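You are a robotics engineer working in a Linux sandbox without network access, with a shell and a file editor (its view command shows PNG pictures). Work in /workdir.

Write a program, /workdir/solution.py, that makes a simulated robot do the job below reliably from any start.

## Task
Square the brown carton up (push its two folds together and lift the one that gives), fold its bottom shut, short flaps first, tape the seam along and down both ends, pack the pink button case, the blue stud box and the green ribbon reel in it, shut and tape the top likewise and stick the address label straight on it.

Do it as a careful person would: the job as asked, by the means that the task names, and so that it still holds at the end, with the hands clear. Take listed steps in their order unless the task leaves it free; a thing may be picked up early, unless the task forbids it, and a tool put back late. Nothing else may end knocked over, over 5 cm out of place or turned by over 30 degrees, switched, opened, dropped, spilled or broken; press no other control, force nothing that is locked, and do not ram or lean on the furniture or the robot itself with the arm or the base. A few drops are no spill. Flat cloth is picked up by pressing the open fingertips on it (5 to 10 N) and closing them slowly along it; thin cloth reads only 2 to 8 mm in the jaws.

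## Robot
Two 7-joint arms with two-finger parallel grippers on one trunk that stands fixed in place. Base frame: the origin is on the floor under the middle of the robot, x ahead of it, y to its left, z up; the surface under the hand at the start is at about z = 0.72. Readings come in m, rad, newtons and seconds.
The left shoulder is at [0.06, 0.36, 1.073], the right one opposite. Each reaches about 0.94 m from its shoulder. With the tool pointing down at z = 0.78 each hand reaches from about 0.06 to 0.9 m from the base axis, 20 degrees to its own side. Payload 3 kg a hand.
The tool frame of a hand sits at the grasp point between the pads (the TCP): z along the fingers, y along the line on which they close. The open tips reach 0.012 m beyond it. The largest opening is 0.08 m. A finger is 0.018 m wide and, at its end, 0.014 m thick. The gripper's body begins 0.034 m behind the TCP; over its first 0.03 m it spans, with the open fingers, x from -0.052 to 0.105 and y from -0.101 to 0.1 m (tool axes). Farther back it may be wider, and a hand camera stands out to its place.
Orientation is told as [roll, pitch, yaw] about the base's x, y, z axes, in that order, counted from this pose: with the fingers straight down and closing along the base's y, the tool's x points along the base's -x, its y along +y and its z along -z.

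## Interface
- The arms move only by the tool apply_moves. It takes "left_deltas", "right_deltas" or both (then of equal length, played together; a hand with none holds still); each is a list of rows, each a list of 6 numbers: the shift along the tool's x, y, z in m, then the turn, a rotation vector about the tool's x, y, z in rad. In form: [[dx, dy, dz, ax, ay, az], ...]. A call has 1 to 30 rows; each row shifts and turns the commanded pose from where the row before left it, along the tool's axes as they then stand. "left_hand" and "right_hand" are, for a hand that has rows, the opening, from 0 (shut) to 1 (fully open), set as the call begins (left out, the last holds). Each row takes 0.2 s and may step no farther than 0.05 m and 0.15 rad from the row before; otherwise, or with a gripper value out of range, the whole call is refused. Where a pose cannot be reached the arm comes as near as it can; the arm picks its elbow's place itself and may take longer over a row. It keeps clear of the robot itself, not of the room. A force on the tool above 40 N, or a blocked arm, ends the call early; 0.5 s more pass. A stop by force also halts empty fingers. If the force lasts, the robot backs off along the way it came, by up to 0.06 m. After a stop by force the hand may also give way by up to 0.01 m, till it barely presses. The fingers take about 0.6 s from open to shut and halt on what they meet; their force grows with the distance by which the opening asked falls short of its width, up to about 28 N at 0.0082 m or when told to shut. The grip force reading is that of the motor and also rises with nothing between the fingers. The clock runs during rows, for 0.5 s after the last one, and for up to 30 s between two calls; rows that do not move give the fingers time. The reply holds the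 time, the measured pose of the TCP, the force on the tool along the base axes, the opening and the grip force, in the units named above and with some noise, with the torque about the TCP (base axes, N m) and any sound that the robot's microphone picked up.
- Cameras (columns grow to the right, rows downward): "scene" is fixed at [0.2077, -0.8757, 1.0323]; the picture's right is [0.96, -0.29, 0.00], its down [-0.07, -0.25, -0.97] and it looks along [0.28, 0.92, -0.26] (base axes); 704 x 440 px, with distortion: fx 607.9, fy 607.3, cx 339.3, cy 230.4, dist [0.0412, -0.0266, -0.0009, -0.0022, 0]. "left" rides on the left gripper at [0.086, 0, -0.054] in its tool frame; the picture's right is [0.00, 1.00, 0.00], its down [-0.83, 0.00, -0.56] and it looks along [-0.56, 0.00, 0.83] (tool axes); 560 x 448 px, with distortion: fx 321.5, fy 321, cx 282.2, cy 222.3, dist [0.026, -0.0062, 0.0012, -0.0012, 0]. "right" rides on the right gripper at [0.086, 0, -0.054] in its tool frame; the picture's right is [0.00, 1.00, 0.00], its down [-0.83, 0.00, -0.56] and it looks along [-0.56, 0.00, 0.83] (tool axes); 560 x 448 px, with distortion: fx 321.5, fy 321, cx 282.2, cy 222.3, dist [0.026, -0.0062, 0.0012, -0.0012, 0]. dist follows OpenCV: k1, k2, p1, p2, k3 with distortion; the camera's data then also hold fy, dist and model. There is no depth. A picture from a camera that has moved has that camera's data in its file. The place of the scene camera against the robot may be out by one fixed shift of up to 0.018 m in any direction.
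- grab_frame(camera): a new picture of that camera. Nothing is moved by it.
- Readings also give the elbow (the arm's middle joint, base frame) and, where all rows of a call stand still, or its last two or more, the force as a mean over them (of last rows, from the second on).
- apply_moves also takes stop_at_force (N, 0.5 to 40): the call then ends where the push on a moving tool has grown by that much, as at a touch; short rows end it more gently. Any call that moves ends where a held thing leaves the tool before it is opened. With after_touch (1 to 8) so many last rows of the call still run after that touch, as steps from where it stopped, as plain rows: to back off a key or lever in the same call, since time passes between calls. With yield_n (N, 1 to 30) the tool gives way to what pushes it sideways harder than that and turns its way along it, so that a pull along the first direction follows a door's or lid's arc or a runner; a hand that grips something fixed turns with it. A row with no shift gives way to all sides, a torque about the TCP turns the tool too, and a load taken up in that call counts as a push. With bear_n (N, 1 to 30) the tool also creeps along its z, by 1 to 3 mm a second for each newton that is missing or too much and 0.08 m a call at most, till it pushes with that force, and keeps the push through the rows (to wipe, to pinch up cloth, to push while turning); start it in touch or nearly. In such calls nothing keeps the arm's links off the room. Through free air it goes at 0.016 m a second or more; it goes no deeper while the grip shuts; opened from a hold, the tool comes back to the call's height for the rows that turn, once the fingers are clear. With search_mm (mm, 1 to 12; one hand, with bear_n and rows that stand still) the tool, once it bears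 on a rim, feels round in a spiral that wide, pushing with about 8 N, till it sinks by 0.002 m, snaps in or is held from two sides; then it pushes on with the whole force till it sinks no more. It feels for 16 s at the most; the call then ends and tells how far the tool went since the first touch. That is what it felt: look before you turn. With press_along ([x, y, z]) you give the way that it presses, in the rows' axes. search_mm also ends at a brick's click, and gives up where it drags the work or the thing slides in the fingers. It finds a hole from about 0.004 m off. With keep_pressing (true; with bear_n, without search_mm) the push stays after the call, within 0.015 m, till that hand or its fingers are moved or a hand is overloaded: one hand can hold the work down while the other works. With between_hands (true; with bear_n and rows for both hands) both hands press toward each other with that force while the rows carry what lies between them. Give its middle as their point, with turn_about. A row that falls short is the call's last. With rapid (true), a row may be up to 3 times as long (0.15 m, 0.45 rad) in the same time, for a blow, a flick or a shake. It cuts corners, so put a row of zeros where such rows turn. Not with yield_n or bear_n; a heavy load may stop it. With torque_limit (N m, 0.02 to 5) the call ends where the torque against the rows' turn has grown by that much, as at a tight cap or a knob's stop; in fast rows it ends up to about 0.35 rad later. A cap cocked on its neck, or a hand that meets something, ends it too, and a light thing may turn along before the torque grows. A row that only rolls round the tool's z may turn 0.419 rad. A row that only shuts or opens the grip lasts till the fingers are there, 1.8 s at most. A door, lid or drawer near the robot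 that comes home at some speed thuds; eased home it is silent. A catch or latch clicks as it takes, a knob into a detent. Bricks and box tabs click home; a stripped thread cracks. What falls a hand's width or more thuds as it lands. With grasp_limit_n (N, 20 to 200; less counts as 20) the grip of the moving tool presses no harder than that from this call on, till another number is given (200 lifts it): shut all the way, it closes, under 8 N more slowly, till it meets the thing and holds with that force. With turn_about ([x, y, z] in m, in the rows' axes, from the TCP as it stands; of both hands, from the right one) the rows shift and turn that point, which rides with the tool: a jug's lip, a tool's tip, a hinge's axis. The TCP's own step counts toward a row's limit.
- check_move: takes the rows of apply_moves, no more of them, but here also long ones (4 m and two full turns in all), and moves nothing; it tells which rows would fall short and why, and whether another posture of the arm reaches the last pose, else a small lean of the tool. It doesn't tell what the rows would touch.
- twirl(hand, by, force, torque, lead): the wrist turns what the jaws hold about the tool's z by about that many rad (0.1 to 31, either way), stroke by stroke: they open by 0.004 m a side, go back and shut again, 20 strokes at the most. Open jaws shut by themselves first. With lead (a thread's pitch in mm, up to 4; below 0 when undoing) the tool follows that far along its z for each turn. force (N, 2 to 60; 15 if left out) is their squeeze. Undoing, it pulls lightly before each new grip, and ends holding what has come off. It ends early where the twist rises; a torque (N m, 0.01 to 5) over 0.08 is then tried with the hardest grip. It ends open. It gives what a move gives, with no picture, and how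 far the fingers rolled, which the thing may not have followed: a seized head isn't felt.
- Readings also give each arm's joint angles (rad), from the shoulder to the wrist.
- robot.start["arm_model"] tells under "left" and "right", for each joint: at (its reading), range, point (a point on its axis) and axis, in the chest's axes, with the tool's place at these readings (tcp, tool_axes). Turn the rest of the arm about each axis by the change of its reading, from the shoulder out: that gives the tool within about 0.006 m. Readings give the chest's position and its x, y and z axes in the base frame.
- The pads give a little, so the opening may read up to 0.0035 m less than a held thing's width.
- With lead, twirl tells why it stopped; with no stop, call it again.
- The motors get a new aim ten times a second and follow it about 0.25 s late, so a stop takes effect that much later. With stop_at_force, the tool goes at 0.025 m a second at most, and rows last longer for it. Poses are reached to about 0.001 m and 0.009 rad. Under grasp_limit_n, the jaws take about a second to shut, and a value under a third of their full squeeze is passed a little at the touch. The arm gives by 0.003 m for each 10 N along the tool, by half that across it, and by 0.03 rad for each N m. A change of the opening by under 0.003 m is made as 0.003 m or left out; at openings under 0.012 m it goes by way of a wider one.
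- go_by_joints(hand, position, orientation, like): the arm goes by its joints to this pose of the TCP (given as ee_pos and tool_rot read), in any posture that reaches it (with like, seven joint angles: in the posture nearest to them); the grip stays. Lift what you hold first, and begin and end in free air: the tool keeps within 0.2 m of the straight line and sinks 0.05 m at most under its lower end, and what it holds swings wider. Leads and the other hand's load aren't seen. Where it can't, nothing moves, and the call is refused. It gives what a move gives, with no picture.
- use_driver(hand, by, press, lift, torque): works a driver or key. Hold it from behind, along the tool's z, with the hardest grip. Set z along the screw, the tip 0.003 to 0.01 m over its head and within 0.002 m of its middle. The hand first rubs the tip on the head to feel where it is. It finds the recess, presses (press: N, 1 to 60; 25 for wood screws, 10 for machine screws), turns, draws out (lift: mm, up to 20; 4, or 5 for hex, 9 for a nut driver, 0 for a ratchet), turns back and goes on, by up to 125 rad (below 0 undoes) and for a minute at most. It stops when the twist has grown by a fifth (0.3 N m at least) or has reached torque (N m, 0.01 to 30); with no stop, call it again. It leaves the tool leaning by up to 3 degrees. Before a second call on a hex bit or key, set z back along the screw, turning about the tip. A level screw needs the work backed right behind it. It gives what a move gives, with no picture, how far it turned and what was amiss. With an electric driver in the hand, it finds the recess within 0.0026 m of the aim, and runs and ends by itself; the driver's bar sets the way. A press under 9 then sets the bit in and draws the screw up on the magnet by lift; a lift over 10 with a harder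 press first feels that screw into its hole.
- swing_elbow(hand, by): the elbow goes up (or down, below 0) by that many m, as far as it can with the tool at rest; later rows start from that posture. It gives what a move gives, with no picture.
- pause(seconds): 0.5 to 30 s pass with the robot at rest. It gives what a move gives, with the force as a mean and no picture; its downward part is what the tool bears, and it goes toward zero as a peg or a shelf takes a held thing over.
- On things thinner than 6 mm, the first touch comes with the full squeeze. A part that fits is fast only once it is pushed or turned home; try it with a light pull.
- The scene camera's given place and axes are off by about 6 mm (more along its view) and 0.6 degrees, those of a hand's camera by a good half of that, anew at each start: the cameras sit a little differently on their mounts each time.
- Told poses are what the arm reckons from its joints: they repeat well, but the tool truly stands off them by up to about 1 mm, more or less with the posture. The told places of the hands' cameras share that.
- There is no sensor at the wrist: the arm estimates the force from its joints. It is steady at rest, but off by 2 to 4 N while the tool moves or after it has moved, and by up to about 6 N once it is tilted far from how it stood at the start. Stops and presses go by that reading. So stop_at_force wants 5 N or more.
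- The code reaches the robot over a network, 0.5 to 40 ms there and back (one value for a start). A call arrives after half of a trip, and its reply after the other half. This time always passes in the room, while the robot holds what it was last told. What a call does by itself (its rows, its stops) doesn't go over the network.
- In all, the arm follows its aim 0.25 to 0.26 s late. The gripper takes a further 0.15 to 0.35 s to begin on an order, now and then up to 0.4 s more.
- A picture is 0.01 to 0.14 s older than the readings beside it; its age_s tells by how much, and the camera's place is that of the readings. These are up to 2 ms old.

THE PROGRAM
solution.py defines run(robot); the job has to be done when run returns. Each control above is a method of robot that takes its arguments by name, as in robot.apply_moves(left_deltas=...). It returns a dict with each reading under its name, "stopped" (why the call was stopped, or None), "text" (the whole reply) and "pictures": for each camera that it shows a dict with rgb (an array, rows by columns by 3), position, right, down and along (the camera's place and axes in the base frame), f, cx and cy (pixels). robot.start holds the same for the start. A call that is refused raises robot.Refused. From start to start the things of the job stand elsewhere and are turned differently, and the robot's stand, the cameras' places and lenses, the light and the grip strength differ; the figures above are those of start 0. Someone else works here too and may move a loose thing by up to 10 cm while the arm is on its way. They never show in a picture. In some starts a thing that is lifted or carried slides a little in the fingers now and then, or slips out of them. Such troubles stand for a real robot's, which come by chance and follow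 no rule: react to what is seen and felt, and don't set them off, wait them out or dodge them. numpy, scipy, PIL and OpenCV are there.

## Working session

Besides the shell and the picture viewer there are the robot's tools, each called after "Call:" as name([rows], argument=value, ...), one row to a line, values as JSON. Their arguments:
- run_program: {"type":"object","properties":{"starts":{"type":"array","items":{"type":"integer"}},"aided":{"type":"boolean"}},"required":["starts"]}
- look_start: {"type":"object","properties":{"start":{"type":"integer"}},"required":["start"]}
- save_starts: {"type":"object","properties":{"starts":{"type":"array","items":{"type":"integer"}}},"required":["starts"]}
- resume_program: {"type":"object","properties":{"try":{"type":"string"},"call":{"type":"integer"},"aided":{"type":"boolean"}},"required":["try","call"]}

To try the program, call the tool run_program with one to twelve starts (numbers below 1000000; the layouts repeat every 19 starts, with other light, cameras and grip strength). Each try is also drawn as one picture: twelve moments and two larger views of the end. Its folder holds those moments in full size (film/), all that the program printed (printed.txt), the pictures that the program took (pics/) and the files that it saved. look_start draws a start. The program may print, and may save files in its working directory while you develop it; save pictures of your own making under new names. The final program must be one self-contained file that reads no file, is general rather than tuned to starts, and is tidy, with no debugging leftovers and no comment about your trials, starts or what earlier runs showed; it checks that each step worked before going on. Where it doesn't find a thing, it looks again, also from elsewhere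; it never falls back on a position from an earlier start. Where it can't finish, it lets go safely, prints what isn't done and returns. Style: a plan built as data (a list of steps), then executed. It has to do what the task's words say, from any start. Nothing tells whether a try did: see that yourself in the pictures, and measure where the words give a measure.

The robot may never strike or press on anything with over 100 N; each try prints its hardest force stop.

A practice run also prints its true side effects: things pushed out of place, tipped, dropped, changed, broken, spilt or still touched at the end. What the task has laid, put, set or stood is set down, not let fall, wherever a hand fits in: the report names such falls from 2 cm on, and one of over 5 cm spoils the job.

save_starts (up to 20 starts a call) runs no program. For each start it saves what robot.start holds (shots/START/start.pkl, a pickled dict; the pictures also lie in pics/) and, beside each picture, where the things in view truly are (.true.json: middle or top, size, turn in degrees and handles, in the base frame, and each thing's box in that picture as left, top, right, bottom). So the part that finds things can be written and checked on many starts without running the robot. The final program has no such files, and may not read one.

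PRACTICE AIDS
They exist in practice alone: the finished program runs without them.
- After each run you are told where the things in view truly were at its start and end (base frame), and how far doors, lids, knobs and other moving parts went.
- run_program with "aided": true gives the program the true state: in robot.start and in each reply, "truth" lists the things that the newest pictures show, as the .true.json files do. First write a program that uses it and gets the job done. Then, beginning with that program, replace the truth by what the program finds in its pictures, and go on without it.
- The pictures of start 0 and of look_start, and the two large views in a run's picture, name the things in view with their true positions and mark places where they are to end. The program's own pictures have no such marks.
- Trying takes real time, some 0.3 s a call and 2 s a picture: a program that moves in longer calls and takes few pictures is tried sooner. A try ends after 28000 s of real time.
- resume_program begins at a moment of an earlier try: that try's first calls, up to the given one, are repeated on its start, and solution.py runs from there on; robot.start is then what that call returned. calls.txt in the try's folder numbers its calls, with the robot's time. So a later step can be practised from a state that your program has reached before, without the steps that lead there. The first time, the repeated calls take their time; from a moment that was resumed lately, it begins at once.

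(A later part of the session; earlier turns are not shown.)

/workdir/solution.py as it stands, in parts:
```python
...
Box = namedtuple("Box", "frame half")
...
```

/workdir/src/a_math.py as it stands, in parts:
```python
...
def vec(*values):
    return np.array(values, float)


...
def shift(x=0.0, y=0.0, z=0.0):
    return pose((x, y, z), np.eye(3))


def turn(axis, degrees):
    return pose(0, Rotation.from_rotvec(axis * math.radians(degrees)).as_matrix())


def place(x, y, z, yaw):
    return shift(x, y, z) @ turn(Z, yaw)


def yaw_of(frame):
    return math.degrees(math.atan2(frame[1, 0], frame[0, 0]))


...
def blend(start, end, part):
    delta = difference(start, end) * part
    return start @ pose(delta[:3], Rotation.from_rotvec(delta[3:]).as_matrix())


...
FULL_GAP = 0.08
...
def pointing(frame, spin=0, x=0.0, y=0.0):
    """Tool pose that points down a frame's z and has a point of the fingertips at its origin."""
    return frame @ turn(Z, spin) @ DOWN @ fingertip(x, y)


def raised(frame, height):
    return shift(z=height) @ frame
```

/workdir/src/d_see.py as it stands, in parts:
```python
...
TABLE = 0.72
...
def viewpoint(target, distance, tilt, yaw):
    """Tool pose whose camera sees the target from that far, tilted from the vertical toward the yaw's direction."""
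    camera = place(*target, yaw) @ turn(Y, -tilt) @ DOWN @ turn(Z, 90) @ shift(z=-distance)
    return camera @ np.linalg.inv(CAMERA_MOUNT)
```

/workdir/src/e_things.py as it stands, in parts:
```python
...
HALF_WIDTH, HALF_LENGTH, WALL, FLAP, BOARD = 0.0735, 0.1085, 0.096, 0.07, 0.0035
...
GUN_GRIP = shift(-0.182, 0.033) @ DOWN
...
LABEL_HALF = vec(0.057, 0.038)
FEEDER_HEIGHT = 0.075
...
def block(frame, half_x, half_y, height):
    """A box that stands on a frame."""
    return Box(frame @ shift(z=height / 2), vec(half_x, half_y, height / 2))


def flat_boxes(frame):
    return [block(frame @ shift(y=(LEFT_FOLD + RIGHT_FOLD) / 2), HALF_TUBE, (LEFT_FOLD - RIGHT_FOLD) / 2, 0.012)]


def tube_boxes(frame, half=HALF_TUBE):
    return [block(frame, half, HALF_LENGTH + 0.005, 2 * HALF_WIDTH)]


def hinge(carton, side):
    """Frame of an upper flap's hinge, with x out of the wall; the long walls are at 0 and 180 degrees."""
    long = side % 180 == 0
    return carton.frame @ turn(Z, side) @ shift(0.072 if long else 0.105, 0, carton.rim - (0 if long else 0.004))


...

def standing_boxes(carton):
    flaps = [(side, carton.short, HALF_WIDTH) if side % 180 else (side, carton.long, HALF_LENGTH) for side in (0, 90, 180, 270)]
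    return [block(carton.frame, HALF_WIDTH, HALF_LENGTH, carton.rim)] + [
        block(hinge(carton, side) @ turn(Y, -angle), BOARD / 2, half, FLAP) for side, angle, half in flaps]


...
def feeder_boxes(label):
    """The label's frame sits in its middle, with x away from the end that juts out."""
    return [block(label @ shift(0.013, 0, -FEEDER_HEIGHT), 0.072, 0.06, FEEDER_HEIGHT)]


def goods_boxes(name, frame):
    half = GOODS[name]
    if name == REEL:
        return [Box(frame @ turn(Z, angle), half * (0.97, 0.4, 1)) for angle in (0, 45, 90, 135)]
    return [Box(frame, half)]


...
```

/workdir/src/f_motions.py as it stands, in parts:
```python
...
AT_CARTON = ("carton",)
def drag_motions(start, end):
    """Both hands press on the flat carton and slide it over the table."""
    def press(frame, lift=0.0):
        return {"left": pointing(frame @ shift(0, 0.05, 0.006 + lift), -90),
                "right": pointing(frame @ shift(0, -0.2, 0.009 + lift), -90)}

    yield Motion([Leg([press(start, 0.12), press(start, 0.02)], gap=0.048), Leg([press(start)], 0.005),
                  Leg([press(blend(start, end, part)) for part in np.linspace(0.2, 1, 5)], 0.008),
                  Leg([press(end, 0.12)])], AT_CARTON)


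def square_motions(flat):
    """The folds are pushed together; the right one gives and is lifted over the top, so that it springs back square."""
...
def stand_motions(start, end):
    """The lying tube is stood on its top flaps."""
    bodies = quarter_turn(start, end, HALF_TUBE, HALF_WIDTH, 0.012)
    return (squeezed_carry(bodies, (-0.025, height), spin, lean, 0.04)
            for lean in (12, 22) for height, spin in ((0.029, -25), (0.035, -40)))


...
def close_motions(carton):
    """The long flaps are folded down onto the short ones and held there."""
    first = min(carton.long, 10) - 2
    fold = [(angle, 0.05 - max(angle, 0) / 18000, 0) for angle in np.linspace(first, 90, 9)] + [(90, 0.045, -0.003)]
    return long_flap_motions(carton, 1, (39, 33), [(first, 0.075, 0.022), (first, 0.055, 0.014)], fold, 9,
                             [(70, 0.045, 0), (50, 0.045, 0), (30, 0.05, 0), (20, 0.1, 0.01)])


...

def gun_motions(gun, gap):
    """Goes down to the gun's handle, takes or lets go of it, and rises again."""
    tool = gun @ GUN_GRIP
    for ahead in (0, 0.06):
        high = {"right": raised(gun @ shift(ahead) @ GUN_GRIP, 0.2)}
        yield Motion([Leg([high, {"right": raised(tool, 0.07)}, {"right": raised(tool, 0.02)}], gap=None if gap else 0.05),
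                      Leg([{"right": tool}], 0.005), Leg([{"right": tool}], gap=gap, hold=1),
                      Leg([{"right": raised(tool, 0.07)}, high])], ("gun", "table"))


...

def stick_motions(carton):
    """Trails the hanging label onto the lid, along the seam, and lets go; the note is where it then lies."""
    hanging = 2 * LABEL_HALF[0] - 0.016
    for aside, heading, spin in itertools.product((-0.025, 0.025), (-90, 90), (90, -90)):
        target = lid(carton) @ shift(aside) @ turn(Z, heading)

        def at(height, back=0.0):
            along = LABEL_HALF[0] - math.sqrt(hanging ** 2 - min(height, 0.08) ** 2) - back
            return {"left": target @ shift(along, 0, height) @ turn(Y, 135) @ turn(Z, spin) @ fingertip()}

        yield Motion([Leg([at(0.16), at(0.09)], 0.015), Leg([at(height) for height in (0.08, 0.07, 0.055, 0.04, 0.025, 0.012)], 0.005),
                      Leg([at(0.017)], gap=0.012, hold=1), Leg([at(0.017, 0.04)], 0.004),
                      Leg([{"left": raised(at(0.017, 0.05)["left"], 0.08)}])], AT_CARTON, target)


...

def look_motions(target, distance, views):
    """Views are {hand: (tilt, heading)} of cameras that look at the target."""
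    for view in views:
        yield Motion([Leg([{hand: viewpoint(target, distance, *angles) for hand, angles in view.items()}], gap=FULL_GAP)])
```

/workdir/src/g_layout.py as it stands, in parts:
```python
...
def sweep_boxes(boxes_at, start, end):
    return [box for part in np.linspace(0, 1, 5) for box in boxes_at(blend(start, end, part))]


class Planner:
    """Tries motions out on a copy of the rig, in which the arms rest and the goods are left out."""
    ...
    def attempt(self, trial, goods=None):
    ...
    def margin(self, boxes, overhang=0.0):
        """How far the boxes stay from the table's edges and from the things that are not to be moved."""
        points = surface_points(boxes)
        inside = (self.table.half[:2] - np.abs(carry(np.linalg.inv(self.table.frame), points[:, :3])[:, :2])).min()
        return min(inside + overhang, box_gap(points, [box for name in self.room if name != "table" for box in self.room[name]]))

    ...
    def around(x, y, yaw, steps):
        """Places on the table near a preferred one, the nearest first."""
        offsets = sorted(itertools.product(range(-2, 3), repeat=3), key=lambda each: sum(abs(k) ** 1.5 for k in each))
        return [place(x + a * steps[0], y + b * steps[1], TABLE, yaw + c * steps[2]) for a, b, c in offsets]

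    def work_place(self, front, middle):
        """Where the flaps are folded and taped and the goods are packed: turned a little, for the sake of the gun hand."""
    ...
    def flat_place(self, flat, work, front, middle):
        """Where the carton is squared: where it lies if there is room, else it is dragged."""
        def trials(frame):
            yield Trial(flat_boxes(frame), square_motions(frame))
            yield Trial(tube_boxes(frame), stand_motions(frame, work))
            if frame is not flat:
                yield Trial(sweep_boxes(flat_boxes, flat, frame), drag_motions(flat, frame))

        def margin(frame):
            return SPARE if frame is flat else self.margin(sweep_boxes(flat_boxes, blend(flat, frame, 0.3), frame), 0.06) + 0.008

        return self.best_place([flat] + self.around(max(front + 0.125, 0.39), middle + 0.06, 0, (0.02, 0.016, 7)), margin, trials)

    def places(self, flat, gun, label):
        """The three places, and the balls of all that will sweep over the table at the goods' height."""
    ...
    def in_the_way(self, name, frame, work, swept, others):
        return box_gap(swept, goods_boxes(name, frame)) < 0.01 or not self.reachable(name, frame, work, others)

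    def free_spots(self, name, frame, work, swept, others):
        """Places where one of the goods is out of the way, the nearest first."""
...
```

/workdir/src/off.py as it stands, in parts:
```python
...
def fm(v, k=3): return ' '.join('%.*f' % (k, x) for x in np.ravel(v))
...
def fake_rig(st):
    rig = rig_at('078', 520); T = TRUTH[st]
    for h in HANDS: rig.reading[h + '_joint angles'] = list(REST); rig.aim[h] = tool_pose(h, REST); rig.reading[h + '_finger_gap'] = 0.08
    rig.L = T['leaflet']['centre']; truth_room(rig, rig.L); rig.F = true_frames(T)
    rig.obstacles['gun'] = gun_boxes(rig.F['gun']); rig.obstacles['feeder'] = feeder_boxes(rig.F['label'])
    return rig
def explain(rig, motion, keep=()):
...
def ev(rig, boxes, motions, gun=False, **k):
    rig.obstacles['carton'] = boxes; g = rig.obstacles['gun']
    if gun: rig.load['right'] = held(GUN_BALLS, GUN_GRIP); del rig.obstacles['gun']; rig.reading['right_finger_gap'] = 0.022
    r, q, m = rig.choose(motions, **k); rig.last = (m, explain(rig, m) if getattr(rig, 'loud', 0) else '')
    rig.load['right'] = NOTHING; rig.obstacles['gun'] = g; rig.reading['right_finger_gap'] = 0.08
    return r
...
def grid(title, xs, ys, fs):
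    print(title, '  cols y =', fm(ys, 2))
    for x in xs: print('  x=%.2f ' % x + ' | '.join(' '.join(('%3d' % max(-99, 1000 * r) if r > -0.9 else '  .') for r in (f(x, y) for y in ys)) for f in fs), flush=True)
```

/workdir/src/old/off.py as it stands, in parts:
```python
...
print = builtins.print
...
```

```bash
cd /workdir/src; python3 - <<'E'
import re
s=open('f_motions.py').read()
s=s.replace('''def stick_motions(carton):''','''def stick_motions(carton, spin):''')
s=s.replace('''for aside, heading, spin in itertools.product((-0.025, 0.025), (-90, 90), (90, -90)):''','''for aside, heading in itertools.product((-0.025, 0.025), (-90, 90)):''')
s=s.replace("first = min(carton.long, 10) - 2","first = min(np.min(carton.long), 10) - 2")
s=s.replace('''def gun_motions(gun, gap):
    """Goes down to the gun's handle, takes or lets go of it, and rises again."""
    tool = gun @ GUN_GRIP
    for ahead in (0, 0.06):
        high = {"right": raised(gun @ shift(ahead) @ GUN_GRIP, 0.2)}''','''def gun_motions(gun, grip, gap):
    """Goes down to the gun's handle, takes or lets go of it, and rises again."""
    tool = gun @ grip
    for ahead in (0, 0.06):
        high = {"right": raised(gun @ shift(ahead) @ grip, 0.2)}''')
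s=s.replace('''def look_motions(target, distance, views):
    """Views are {hand: (tilt, heading)} of cameras that look at the target."""
    for view in views:
        yield Motion([Leg([{hand: viewpoint(target, distance, *angles) for hand, angles in view.items()}], gap=FULL_GAP)])
''','''def look_motions(hand, target, distance, views):
    """Views are the (tilt, heading) of the hand's camera as it looks at the target."""
    for tilt, heading in views:
        yield Motion([Leg([{hand: viewpoint(target, distance, tilt, heading)}], gap=FULL_GAP)])
''')
open('f_motions.py','w').write(s)
s=open('e_things.py').read()
s=s.replace('''    flaps = [(side, carton.short, HALF_WIDTH) if side % 180 else (side, carton.long, HALF_LENGTH) for side in (0, 90, 180, 270)]
    return [block(carton.frame, HALF_WIDTH, HALF_LENGTH, carton.rim)] + [
        block(hinge(carton, side) @ turn(Y, -angle), BOARD / 2, half, FLAP) for side, angle, half in flaps]''','''    return [block(carton.frame, HALF_WIDTH, HALF_LENGTH, carton.rim)] + [
        block(hinge(carton, side) @ turn(Y, -angle), BOARD / 2, HALF_WIDTH if side % 180 else HALF_LENGTH, FLAP)
        for side, angle in flap_angles(carton).items()]''')
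s=s.replace('''def standing_boxes(carton):''','''def flap_angles(carton):
    return dict(zip((0, 180, 90, 270), np.r_[np.broadcast_to(carton.long, 2), np.broadcast_to(carton.short, 2)]))


def standing_boxes(carton):''')
open('e_things.py','w').write(s)
E
cat > /tmp/t.py <<'E'
exec(open('/workdir/src/off.py').read())
for st in (3,15,17,10):
    rig=fake_rig(st); L=np.array(rig.L[:2]); P=Planner(rig); F=rig.F
    print(st, fm(L,2), 'flat',fm(F['flat'][:2,3]-L),round(yaw_of(F['flat'])),'gun',fm(F['gun'][:2,3]-L),round(yaw_of(F['gun'])),'label',fm(F['label'][:2,3]-L),round(yaw_of(F['label'])))
    for yaw in (-10,0,10,20):
        grid('yaw %d'%yaw, L[0]+vec(-0.42,-0.38,-0.34,-0.30), L[1]+vec(0.05,0.08,0.11,0.14,0.17,0.2,0.23), [lambda x,y: ev(rig, flat_boxes(place(x,y,TABLE,yaw)), square_motions(place(x,y,TABLE,yaw)))])
    rig.loud=1
    f=place(L[0]-0.38,L[1]+0.11,TABLE,0); ev(rig, flat_boxes(f), square_motions(f)); print(rig.last[1])
E
export OMP_NUM_THREADS=1; time python3 /tmp/t.py
```

```text
3 0.74 -0.26 flat -0.343 0.091 -17 gun -0.140 -0.290 8 label -0.123 0.302 19
yaw -10   cols y = -0.21 -0.18 -0.15 -0.12 -0.09 -0.06 -0.03
  x=0.32   .   .   .   .   .   .   .
  x=0.36   5 -19   .   .   .   .   .
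  x=0.40 -12  -6   8  29  26  21   .
  x=0.44 -12 -12  -7   2  -6 -16 -21
yaw 0   cols y = -0.21 -0.18 -0.15 -0.12 -0.09 -0.06 -0.03
  x=0.32   .   .   .   .   .   .   .
  x=0.36 -12  -8   7  30  18  28  36
  x=0.40 -12 -11   0  23  41  38  38
  x=0.44 -29 -15 -12   3   8  -1   0
yaw 10   cols y = -0.21 -0.18 -0.15 -0.12 -0.09 -0.06 -0.03
  x=0.32 -11  -5  17  28  29  12   7
  x=0.36 -12 -10   8  25  40  41  29
  x=0.40 -32 -15 -14   2  29  41  42
  x=0.44 -23 -15 -14  -2  24  20  24
yaw 20   cols y = -0.21 -0.18 -0.15 -0.12 -0.09 -0.06 -0.03
  x=0.32 -13 -11   6  24  12   .   .
  x=0.36 -15 -15 -13  14  33  19  11
  x=0.40 -25 -15 -13  10  38  41  29
  x=0.44 -30 -12  -7  17  38  38  38
7 r:gun b41 @17%; 9 r:stand b13 @75%
15 0.74 -0.31 flat -0.382 0.078 4 gun -0.145 -0.248 18 label -0.197 0.315 -2
yaw -10   cols y = -0.26 -0.23 -0.20 -0.17 -0.14 -0.11 -0.08
  x=0.32   .   .   .   .   .   .   .
  x=0.36   8   6   6 -23   .   .   .
  x=0.40 -12 -12  -9 -21 -29 -29 -29
  x=0.44 -22 -21 -20 -27 -29 -29 -29
yaw 0   cols y = -0.26 -0.23 -0.20 -0.17 -0.14 -0.11 -0.08
  x=0.32   .   .   .   .   .   .   .
  x=0.36 -12 -12 -10  13  19  20  21
  x=0.40 -25 -16 -11 -22 -20 -19 -18
  x=0.44 -35 -24 -15 -27 -29 -29 -29
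yaw 10   cols y = -0.26 -0.23 -0.20 -0.17 -0.14 -0.11 -0.08
  x=0.32 -12 -11   1  20  25  23   9
  x=0.36 -29 -16  -9   2  21  39  42
  x=0.40 -31 -23 -15 -14   1   2   3
  x=0.44 -32 -23 -19 -29 -29 -29 -29
yaw 20   cols y = -0.26 -0.23 -0.20 -0.17 -0.14 -0.11 -0.08
  x=0.32 -22 -15 -14   2  23  29  14
  x=0.36 -31 -15 -15  -9  17  41  33
  x=0.40 -30 -27 -15  -1  25  26  27
  x=0.44 -30 -24 -14 -15 -14 -13 -12
-10 r:gun b41 @17%; 20 l:feeder b41 @17%
17 0.74 -0.21 flat -0.378 0.077 15 gun -0.159 -0.265 11 label -0.141 0.301 20
yaw -10   cols y = -0.16 -0.13 -0.10 -0.07 -0.04 -0.01 0.02
  x=0.32   .   .   .   .   .   .   7
  x=0.36   .   .   .   .   .   .   .
  x=0.40 -12 -12 -11   3   .   3  -1
  x=0.44 -28 -17 -12 -13 -24 -27 -29
yaw 0   cols y = -0.16 -0.13 -0.10 -0.07 -0.04 -0.01 0.02
  x=0.32   .   .   .   .   .   .   .
  x=0.36 -12 -12 -19  11  18  28  37
  x=0.40 -31 -23 -11   6  23  19  20
  x=0.44 -33 -29 -15 -14  -9 -19 -10
yaw 10   cols y = -0.16 -0.13 -0.10 -0.07 -0.04 -0.01 0.02
  x=0.32 -12 -11   0  14  10   .   .
  x=0.36 -33 -18 -14  -3  17  21  17
  x=0.40 -31 -17 -15 -14  10  35  42
  x=0.44 -34 -26 -15 -12   9   1  11
yaw 20   cols y = -0.16 -0.13 -0.10 -0.07 -0.04 -0.01 0.02
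  x=0.32 -26 -15 -14  -3   .   .   .
  x=0.36 -24 -15 -15  -7  13   7   .
  x=0.40 -35 -28 -14   6  27  17  11
  x=0.44 -29 -16 -11  -1  21  24  34
-19 r:stand b13 @76%; -11 r:gun b41 @19%
10 0.79 -0.31 flat -0.373 0.118 1 gun -0.147 -0.294 6 label -0.161 0.300 -4
yaw -10   cols y = -0.26 -0.23 -0.20 -0.17 -0.14 -0.11 -0.08
  x=0.37  14  18  14   6   .   .   .
  x=0.41   1  19  33  30  32  35  20
  x=0.45 -12  -9   0  -9  -6  -4  -2
  x=0.49 -12 -12  -8 -27 -29 -29 -29
yaw 0   cols y = -0.26 -0.23 -0.20 -0.17 -0.14 -0.11 -0.08
  x=0.37  -1  14  30  14  40  13  23
  x=0.41 -12 -10   4  28  41  41  42
  x=0.45 -16 -11   0  12  14  17  19
  x=0.49 -34 -15 -20 -27 -24 -22 -20
yaw 10   cols y = -0.26 -0.23 -0.20 -0.17 -0.14 -0.11 -0.08
  x=0.37 -11  -7  16  34  41  40  42
  x=0.41 -15 -10   4  22  40  41  42
  x=0.45 -28 -15 -14   0  28  39  41
  x=0.49 -27 -15 -14  -4  -2   0   1
yaw 20   cols y = -0.26 -0.23 -0.20 -0.17 -0.14 -0.11 -0.08
  x=0.37 -14 -14   2  21  41  41  32
  x=0.41 -15 -15 -14  13  41  41  42
  x=0.45 -30 -15 -11  12  39  41  42
  x=0.49 -33 -12  -7  17  21  23  26
4 r:gun b41 @17%; 32 arms @77%
real	1m0.822s
user	1m0.212s
sys	0m0.306s
```

```bash
cd /workdir/src; sed -i 's/self.around(max(front + 0.125, 0.39), middle + 0.06, 0, (0.02, 0.016, 7))/self.around(max(front + 0.115, 0.375), middle + 0.085, 3, (0.02, 0.022, 7))/' g_layout.py
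cat > /tmp/t.py <<'E'
exec(open('/workdir/src/off.py').read())
res={}
for st in range(int(sys.argv[1]),19,2):
    rig=fake_rig(st); L=np.array(rig.L[:2]); t=time.time(); P=Planner(rig); rooms=[]
    def bp(c,m,tr,f=P.best_place):
        fr,sw=f(c,m,tr); rooms.append(min(m(fr),*(P.attempt(x)[0] for x in tr(fr)))); return fr,sw
    P.best_place=bp
    try: pl,swept=P.places(rig.F['flat'],rig.F['gun'],rig.F['label'])
    except Trouble as e: print(st,e,rooms); continue
    t1=time.time()-t; out=[]; G={n:rig.F[n] for n in GOODS}
    for n in GOODS:
        others={k:goods_boxes(k,f) for k,f in G.items() if k!=n}
        if P.in_the_way(n,G[n],pl.work,swept,others):
            sp=next(P.free_spots(n,G[n],pl.work,swept,others),None); out.append('%s %s->%s'%(n[:4],fm(G[n][:2,3]-L,2),fm(sp[:2,3]-L,2) if sp is not None else None)); G[n]=sp if sp is not None else G[n]
    print(st,fm(L,2),'%.0fs %.0fs'%(t1,time.time()-t),'|',' | '.join('%s %d'%(fm(f[:2,3]-L,2),round(yaw_of(f))) for f in pl),'' if pl.flat is rig.F['flat'] else 'drag',fm(vec(*rooms)*1000,0),out,flush=True)
E
export OMP_NUM_THREADS=1; (python3 /tmp/t.py 0 > /tmp/a.txt & python3 /tmp/t.py 1 > /tmp/b.txt; wait); sort -n /tmp/a.txt /tmp/b.txt
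```

```text
0 0.74 -0.21 9s 14s | -0.37 0.13 10 | -0.34 0.03 -16 | -0.30 0.03 0 drag 23 16 17 ['gree -0.14 0.17->-0.05 0.31']
1 0.79 -0.16 6s 7s | -0.40 0.11 3 | -0.38 0.02 -19 | -0.34 0.02 0 drag 20 23 19 ['blue -0.31 0.27->-0.29 0.27', 'gree -0.19 0.06->-0.17 0.08']
2 0.73 -0.22 19s 29s | -0.35 0.17 3 | -0.33 0.06 -16 | -0.29 0.06 0 drag 20 16 9 ['blue -0.27 0.29->-0.03 0.29', 'gree -0.15 0.15->-0.15 -0.07']
3 there is no room on the table to work in [np.float32(0.020994533), np.float64(0.01881686287598147)]
4 0.79 -0.16 8s 9s | -0.40 0.11 3 | -0.38 0.00 -19 | -0.34 0.00 0 drag 20 21 20 ['blue -0.31 0.30->-0.31 0.30', 'gree -0.14 0.17->-0.15 0.19']
5 0.74 -0.31 5s 7s | -0.37 0.12 3 | -0.34 0.04 -16 | -0.30 0.04 0 drag 21 20 19 ['pink -0.36 0.29->-0.43 0.30', 'blue -0.26 0.28->-0.26 0.29', 'gree -0.19 0.14->-0.19 0.21']
6 0.74 -0.16 6s 7s | -0.31 0.08 5 | -0.34 0.00 -16 | -0.30 0.00 0  21 16 18 ['blue -0.33 0.27->-0.32 0.36', 'gree -0.14 0.17->-0.15 0.16']
7 0.84 -0.20 11s 12s | -0.38 0.14 3 | -0.36 0.03 -27 | -0.32 0.03 0 drag 20 19 25 ['blue -0.33 0.27->-0.30 0.32', 'gree -0.15 0.17->-0.15 0.17']
8 0.74 -0.11 9s 13s | -0.37 0.09 3 | -0.34 -0.02 -16 | -0.30 -0.02 0 drag 19 16 17 ['pink -0.44 0.26->-0.44 0.30', 'blue -0.31 0.25->-0.31 0.30', 'gree -0.17 0.01->-0.17 0.09']
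9 0.83 -0.26 9s 10s | -0.38 0.15 3 | -0.36 0.07 -24 | -0.32 0.07 0 drag 23 20 18 ['pink -0.39 0.29->-0.16 0.24', 'blue -0.24 0.32->-0.26 0.32']
10 0.79 -0.31 29s 30s | -0.38 0.13 3 | -0.38 0.05 -19 | -0.34 0.05 0 drag 18 19 12 ['blue -0.27 0.32->-0.27 0.32', 'gree -0.19 0.12->-0.17 0.12']
11 0.84 -0.21 10s 10s | -0.37 0.12 3 | -0.36 0.04 -27 | -0.32 0.04 0 drag 20 20 20 ['pink -0.36 0.23->-0.25 0.29', 'blue -0.37 0.30->-0.45 0.32']
12 0.84 -0.26 24s 24s | -0.37 0.12 3 | -0.36 -0.01 -32 | -0.32 -0.01 0 drag 16 22 18 ['pink -0.42 0.30->-0.44 0.33', 'blue -0.27 0.28->-0.27 0.29']
13 0.84 -0.26 16s 17s | -0.37 0.12 3 | -0.36 0.03 -32 | -0.32 0.03 0 drag 17 16 20 ['pink -0.43 0.25->-0.43 0.32', 'blue -0.33 0.29->-0.31 0.33']
14 0.74 -0.21 9s 15s | -0.37 0.13 10 | -0.34 0.03 -16 | -0.30 0.03 0 drag 23 16 17 ['blue -0.27 0.27->-0.04 0.29', 'gree -0.15 0.07->-0.15 -0.11']
15 0.74 -0.31 21s 28s | -0.37 0.14 3 | -0.34 0.05 -16 | -0.30 0.05 -4 drag 23 16 7 ['pink -0.42 0.29->-0.43 0.32', 'blue -0.30 0.30->-0.06 0.32', 'gree -0.17 0.10->-0.17 -0.04']
16 0.74 -0.16 5s 5s | -0.37 0.09 3 | -0.34 0.01 -16 | -0.30 0.01 0 drag 22 20 16 ['blue -0.33 0.28->-0.31 0.27']
17 0.74 -0.21 23s 29s | -0.37 0.15 3 | -0.34 0.04 -16 | -0.30 0.04 0 drag 23 19 6 ['pink -0.44 0.32->-0.44 0.34', 'blue -0.32 0.27->-0.31 0.33', 'gree -0.17 0.08->-0.16 -0.05']
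18 0.75 -0.24 23s 24s | -0.37 0.09 3 | -0.35 0.00 -16 | -0.35 0.00 -4 drag 19 16 15 ['pink -0.38 0.24->-0.44 0.29', 'blue -0.30 0.30->-0.33 0.29', 'gree -0.20 0.14->-0.18 0.16']
```

```bash
cd /workdir/src; cat > /tmp/t2.py <<'E'
exec(open('/workdir/src/off.py').read())
for st in (3,15,17,2,10):
    rig=fake_rig(st); L=np.array(rig.L[:2]); P=Planner(rig); F=rig.F; flat=F['flat']
    front = P.table.frame[0, 3] - P.table.half[0]; middle = (F['gun'][1, 3] + F['label'][1, 3]) / 2 + 0.02
    work,_=P.work_place(front,middle); print(st, fm(work[:2,3]-L))
    for frame in P.around(max(front + 0.115, 0.375), middle + 0.085, 3, (0.02, 0.022, 7))[:7]:
        out=['%d'%(1000*(P.margin(sweep_boxes(flat_boxes, blend(flat, frame, 0.3), frame), 0.06) + 0.008))]
        for t in (Trial(flat_boxes(frame), square_motions(frame)),Trial(tube_boxes(frame), stand_motions(frame, work)),Trial(sweep_boxes(flat_boxes, flat, frame), drag_motions(flat, frame))):
            r,m=P.attempt(t); out.append('%d'%(1000*r)+(' ('+explain(P.rig,m)+')' if r<0.015 else ''))
        print('   ',fm(frame[:2,3]-L,2),round(yaw_of(frame)),' | '.join(out))
E
export OMP_NUM_THREADS=1; time python3 /tmp/t2.py
```

```text
3 -0.343 0.026
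    -0.37 0.11 3 39 | 6 (6 r:gun b41 @17%; 41 l:table b53 @20%) | 14 (14 l:feeder b42 @84%; 19 r:gun b41 @84%) | -1000 (unreachable)
    -0.39 0.11 3 38 | 8 (8 r:gun b41 @17%; 39 arms @77%) | 14 (14 l:feeder b42 @84%; 19 r:gun b41 @84% [r m0.09 s0.1]) | -1000 (unreachable)
    -0.37 0.09 3 32 | -10 (-10 r:gun b41 @17%; 41 l:table b53 @20%) | 14 (14 l:feeder b42 @84%; 19 r:gun b41 @84%) | -1000 (unreachable)
    -0.37 0.11 -4 37 | 9 (9 r:gun b41 @19%; 40 r:stand b13 @97%) | 12 (12 r:gun b46 @84%; 19 l:feeder b42 @84%) | -1000 (unreachable)
    -0.37 0.11 10 42 | 0 (0 r:gun b49 @17%; 6 r:stand b13 @75%) | 12 (12 r:gun b46 @83%; 19 l:feeder b42 @83%) | -1000 (unreachable)
    -0.37 0.13 3 44 | 21 | 14 (14 l:feeder b42 @84%; 19 r:gun b41 @84%) | -1000 (unreachable)
    -0.35 0.11 3 39 | 3 (3 r:gun b41 @17%; 5 r:stand b13 @75%) | 14 (14 l:feeder b42 @84%; 19 r:gun b41 @84%) | -1000 (unreachable)
15 -0.343 0.053
    -0.37 0.14 3 15 | 7 (7 r:gun b41 @17%; 12 l:feeder b41 @20%) | 10 (10 l:feeder b42 @84%; 20 r:gun b41 @84%) | 18
    -0.39 0.14 3 27 | 8 (13 r:gun b46 @17%; 32 l:feeder b41 @20% [r m0.04 s0.2]) | 10 (10 l:feeder b42 @84%; 20 r:gun b41 @84%) | -7 (-7 arms @15%; 39 r:gun b41 @45% [r m0.07 s0.9])
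    -0.37 0.12 3 28 | -9 (-9 r:gun b41 @17%; 13 l:feeder b41 @17%) | 10 (10 l:feeder b42 @83%; 20 r:gun b41 @83%) | 18
    -0.37 0.14 -4 29 | -2 (-2 l:feeder b41 @17%; 8 r:gun b41 @17%) | -1 (-1 l:feeder b42 @84%; 13 r:gun b46 @84%) | -7 (-7 arms @15%; 39 r:gun b41 @45% [r m0.06 s0.9])
    -0.37 0.14 10 20 | -9 (-9 r:gun b49 @17%; -7 r:stand b13 @75%) | -1 (-1 l:feeder b42 @83%; 13 r:gun b46 @83%) | 33
    -0.37 0.16 3 6 | 13 (13 l:feeder b41 @20%; 24 r:gun b46 @17%) | 10 (10 l:feeder b42 @84%; 20 r:gun b41 @84%) | 18
    -0.35 0.14 3 14 | -7 (-7 l:feeder b41 @20%; 6 r:gun b49 @17%) | 10 (10 l:feeder b42 @83%; 20 r:gun b41 @83%) | 33
17 -0.343 0.038
    -0.37 0.12 3 42 | -4 (-4 r:gun b41 @17%; 41 l:table b53 @20%) | 0 (0 l:feeder b42 @83%; 0 r:gun b46 @83%) | 20
    -0.39 0.12 3 40 | 0 (0 r:gun b41 @19%; 41 l:table b53 @21%) | 0 (0 l:feeder b42 @84%; 0 r:gun b46 @84%) | 10 (20 r:gun b49 @42%; 50 l:table b35 @47% [r m0.05 s0.6])
    -0.37 0.10 3 35 | -11 (-11 r:gun b40 @17%; 41 l:table b53 @20%) | 5 (5 l:feeder b42 @84%; 16 r:gun b41 @84% [r m0.07 s0.4]) | 20
    -0.37 0.12 -4 40 | -6 (-6 r:gun b41 @21%; 26 r:stand b13 @76%) | 0 (0 l:feeder b42 @84%; 0 r:gun b46 @84% [r m0.08 s0.1]) | 6 (6 arms @0%; 20 r:gun b49 @42% [r m0.08 s0.8])
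    -0.37 0.12 10 42 | -14 (-14 r:gun b49 @17%; 41 l:table b53 @20%) | 5 (5 l:feeder b42 @84%; 14 l:own @7%) | 12 (12 arms @33%; 20 r:gun b49 @42% [r m0.20 s0.6])
    -0.37 0.15 3 46 | 14 (14 r:gun b46 @17%; 41 l:table b53 @20%) | 5 (5 l:feeder b42 @84%; 16 r:gun b41 @84% [r m0.05 s0.2]) | 20
    -0.35 0.12 3 41 | -8 (-8 r:gun b49 @17%; 21 r:stand b13 @75%) | 5 (5 l:feeder b42 @84%; 16 r:gun b41 @84%) | 12 (12 arms @33%; 20 r:gun b49 @42% [r m0.18 s0.6])
2 -0.330 0.058
    -0.35 0.14 3 24 | 4 (4 r:gun b41 @17%; 15 l:feeder b41 @26%) | 2 (2 l:feeder b42 @84%; 12 r:gun b46 @84%) | 30
    -0.38 0.14 3 34 | 10 (10 r:gun b41 @19%; 35 l:feeder b41 @26% [r m0.06 s0.4]) | -1 (-1 l:feeder b42 @84%; 5 r:gun b46 @84% [r m0.06 s0.4]) | 12 (36 r:gun b49 @42%; 38 l:feeder b54 @42% [r m0.03 s0.3])
    -0.35 0.12 3 33 | -11 (-11 r:gun b41 @17%; 4 r:stand b13 @75%) | 13 (13 l:feeder b42 @84%; 18 r:gun b41 @84% [r m0.08 s0.1]) | 26
    -0.35 0.14 -4 37 | 0 (0 l:feeder b41 @21%; 3 r:gun b41 @21%) | -10 (-10 l:feeder b42 @84%; 3 r:gun b46 @84% [r m0.07 s0.1]) | 7 (7 arms @44%; 36 r:gun b49 @42% [r m0.09 s0.7])
    -0.35 0.14 10 22 | -14 (-14 r:gun b49 @17%; 30 l:feeder b41 @20%) | 11 (11 l:own @7%; 13 l:feeder b42 @84%) | 36
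    -0.35 0.17 3 9 | 16 | 11 (13 l:feeder b42 @84%; 18 r:gun b41 @84% [r m0.05 s0.3]) | 34
    -0.33 0.14 3 22 | -4 (-4 l:feeder b41 @31%; -2 r:gun b49 @17%) | 13 (13 l:feeder b42 @84%; 18 r:gun b41 @84%) | 36
10 -0.375 0.048
    -0.38 0.11 3 48 | 3 (3 r:gun b41 @17%; 18 arms @77%) | 11 (11 l:feeder b42 @83%; 40 r:gun b46 @83%) | 50
    -0.40 0.11 3 39 | 6 (6 r:gun b41 @17%; 30 arms @77%) | 11 (11 l:feeder b42 @83%; 40 r:gun b46 @83%) | 44
    -0.38 0.09 3 48 | -11 (-11 r:gun b41 @17%; 41 l:table b53 @20%) | 11 (11 l:feeder b42 @83%; 40 r:gun b46 @83%) | 50
    -0.38 0.11 -4 47 | 9 (9 r:gun b41 @17%; 32 arms @77%) | 11 (11 l:feeder b42 @83%; 40 r:gun b46 @83%) | 40
    -0.38 0.11 10 48 | 0 (0 r:gun b49 @17%; 4 arms @77%) | 0 (0 l:feeder b42 @83%; 41 r:gun b46 @83%) | 50
    -0.38 0.13 3 45 | 18 | 11 (11 l:feeder b42 @83%; 40 r:gun b46 @83%) | 50
    -0.36 0.11 3 39 | 1 (1 r:gun b41 @17%; 23 arms @77%) | 11 (11 l:feeder b42 @83%; 40 r:gun b46 @83%) | 50
real	0m40.671s
user	0m39.897s
sys	0m0.353s
```

```bash
cd /workdir/src; python3 - <<'E'
s=open('f_motions.py').read()
s=s.replace('''    def press(frame, lift=0.0):
        return {"left": pointing(frame @ shift(0, 0.05, 0.006 + lift), -90),
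                "right": pointing(frame @ shift(0, -0.2, 0.009 + lift), -90)}

    yield Motion([Leg([press(start, 0.12), press(start, 0.02)], gap=0.048), Leg([press(start)], 0.005),
                  Leg([press(blend(start, end, part)) for part in np.linspace(0.2, 1, 5)], 0.008),
                  Leg([press(end, 0.12)])], AT_CARTON)
''','''    for ahead, lean in ((0, 0), (0.03, 0), (0.06, 0), (0.06, 15)):
        def press(frame, lift=0.0):
            return {"left": pointing(frame @ shift(0, 0.05, 0.006 + lift), -90),
                    "right": pointing(frame @ shift(ahead, -0.2, 0.009 + lift) @ turn(X, lean), -90)}

        yield Motion([Leg([press(start, 0.12), press(start, 0.02)], gap=0.048), Leg([press(start)], 0.005),
                      Leg([press(blend(start, end, part)) for part in np.linspace(0.2, 1, 5)], 0.008),
                      Leg([press(end, 0.12)])], AT_CARTON)
''')
s=s.replace("for lean in (12, 22) for height, spin in ((0.029, -25), (0.035, -40)))","for lean in (12, 22, 6) for height, spin in ((0.029, -25), (0.032, -33), (0.035, -40)))")
open('f_motions.py','w').write(s)
s=open('e_things.py').read()
s=s.replace("return [block(label @ shift(0.013, 0, -FEEDER_HEIGHT), 0.072, 0.06, FEEDER_HEIGHT)]","return [block(label @ shift(0.026, 0, -FEEDER_HEIGHT), 0.06, 0.06, FEEDER_HEIGHT), Box(label, vec(*LABEL_HALF, 0.001))]")
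open('e_things.py','w').write(s)
E
export OMP_NUM_THREADS=1; (python3 /tmp/t.py 0 > /tmp/a.txt & python3 /tmp/t.py 1 > /tmp/b.txt; wait); sort -n /tmp/a.txt /tmp/b.txt
```

```text
0 0.74 -0.21 11s 17s | -0.37 0.13 10 | -0.34 0.03 -16 | -0.30 0.03 0 drag 23 16 18 ['gree -0.14 0.17->-0.05 0.31']
1 0.79 -0.16 6s 8s | -0.40 0.11 3 | -0.38 0.02 -19 | -0.34 0.02 0 drag 20 23 19 ['blue -0.31 0.27->-0.29 0.27', 'gree -0.19 0.06->-0.17 0.08']
2 0.73 -0.22 25s 35s | -0.35 0.17 3 | -0.33 0.06 -16 | -0.31 0.06 0 drag 20 19 12 ['blue -0.27 0.29->-0.03 0.29', 'gree -0.15 0.15->-0.15 -0.07']
3 0.74 -0.26 7s 10s | -0.37 0.13 3 | -0.34 0.03 -16 | -0.30 0.03 0 drag 21 18 19 ['pink -0.40 0.29->-0.43 0.31', 'blue -0.30 0.30->-0.30 0.32', 'gree -0.15 0.15->-0.16 0.18']
4 0.79 -0.16 8s 9s | -0.40 0.11 3 | -0.38 0.00 -19 | -0.34 0.00 0 drag 20 21 20 ['gree -0.14 0.17->-0.15 0.19']
5 0.74 -0.31 5s 6s | -0.37 0.12 3 | -0.34 0.04 -16 | -0.30 0.04 0 drag 21 20 19 ['pink -0.36 0.29->-0.43 0.30', 'blue -0.26 0.28->-0.26 0.29', 'gree -0.19 0.14->-0.17 0.18']
6 0.74 -0.16 6s 7s | -0.31 0.08 5 | -0.34 0.00 -16 | -0.30 0.00 0  21 16 18 ['blue -0.33 0.27->-0.27 0.32', 'gree -0.14 0.17->-0.15 0.16']
7 0.84 -0.20 12s 13s | -0.38 0.14 3 | -0.36 0.03 -27 | -0.32 0.03 0 drag 20 19 25 ['blue -0.33 0.27->-0.30 0.32', 'gree -0.15 0.17->-0.15 0.17']
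8 0.74 -0.11 9s 13s | -0.37 0.09 3 | -0.34 -0.02 -16 | -0.30 -0.02 0 drag 19 17 18 ['pink -0.44 0.26->-0.44 0.30', 'blue -0.31 0.25->-0.31 0.27', 'gree -0.17 0.01->-0.17 0.09']
9 0.83 -0.26 9s 10s | -0.38 0.15 3 | -0.36 0.07 -24 | -0.32 0.07 0 drag 23 27 18 ['pink -0.39 0.29->-0.16 0.24', 'blue -0.24 0.32->-0.26 0.32']
10 0.79 -0.31 32s 33s | -0.38 0.13 3 | -0.38 0.05 -19 | -0.34 0.05 0 drag 18 18 12 ['blue -0.27 0.32->-0.27 0.32', 'gree -0.19 0.12->-0.17 0.12']
11 0.84 -0.21 10s 10s | -0.37 0.12 3 | -0.36 0.04 -27 | -0.32 0.04 0 drag 20 21 20 ['pink -0.36 0.23->-0.25 0.29', 'blue -0.37 0.30->-0.45 0.32']
12 0.84 -0.26 25s 25s | -0.37 0.12 3 | -0.36 -0.01 -32 | -0.32 -0.01 0 drag 16 22 18 ['pink -0.42 0.30->-0.44 0.33', 'blue -0.27 0.28->-0.27 0.29']
13 0.84 -0.26 17s 17s | -0.37 0.12 3 | -0.36 0.03 -32 | -0.32 0.03 0 drag 17 17 20 ['pink -0.43 0.25->-0.43 0.32', 'blue -0.33 0.29->-0.31 0.31']
14 0.74 -0.21 11s 16s | -0.37 0.13 10 | -0.34 0.03 -16 | -0.30 0.03 0 drag 23 16 18 ['blue -0.27 0.27->-0.28 0.32', 'gree -0.15 0.07->-0.15 -0.11']
15 0.74 -0.31 29s 43s | -0.37 0.16 3 | -0.34 0.05 -16 | -0.32 0.05 4 drag 23 17 11 ['pink -0.42 0.29->-0.18 -0.04', 'blue -0.30 0.30->-0.30 0.34', 'gree -0.17 0.10->-0.00 0.26']
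16 0.74 -0.16 6s 6s | -0.37 0.09 3 | -0.34 0.01 -16 | -0.30 0.01 0 drag 22 21 16 ['blue -0.33 0.28->-0.31 0.27']
17 0.74 -0.21 24s 29s | -0.33 0.17 17 | -0.34 0.04 -16 | -0.30 0.04 0 drag 23 18 14 ['pink -0.44 0.32->-0.44 0.33', 'blue -0.32 0.27->-0.32 0.36', 'gree -0.17 0.08->-0.15 -0.14']
18 0.75 -0.24 13s 14s | -0.37 0.09 3 | -0.35 0.00 -16 | -0.31 -0.02 -4 drag 19 15 19 ['pink -0.38 0.24->-0.44 0.29', 'blue -0.30 0.30->-0.30 0.31', 'gree -0.20 0.14->-0.18 0.16']
```

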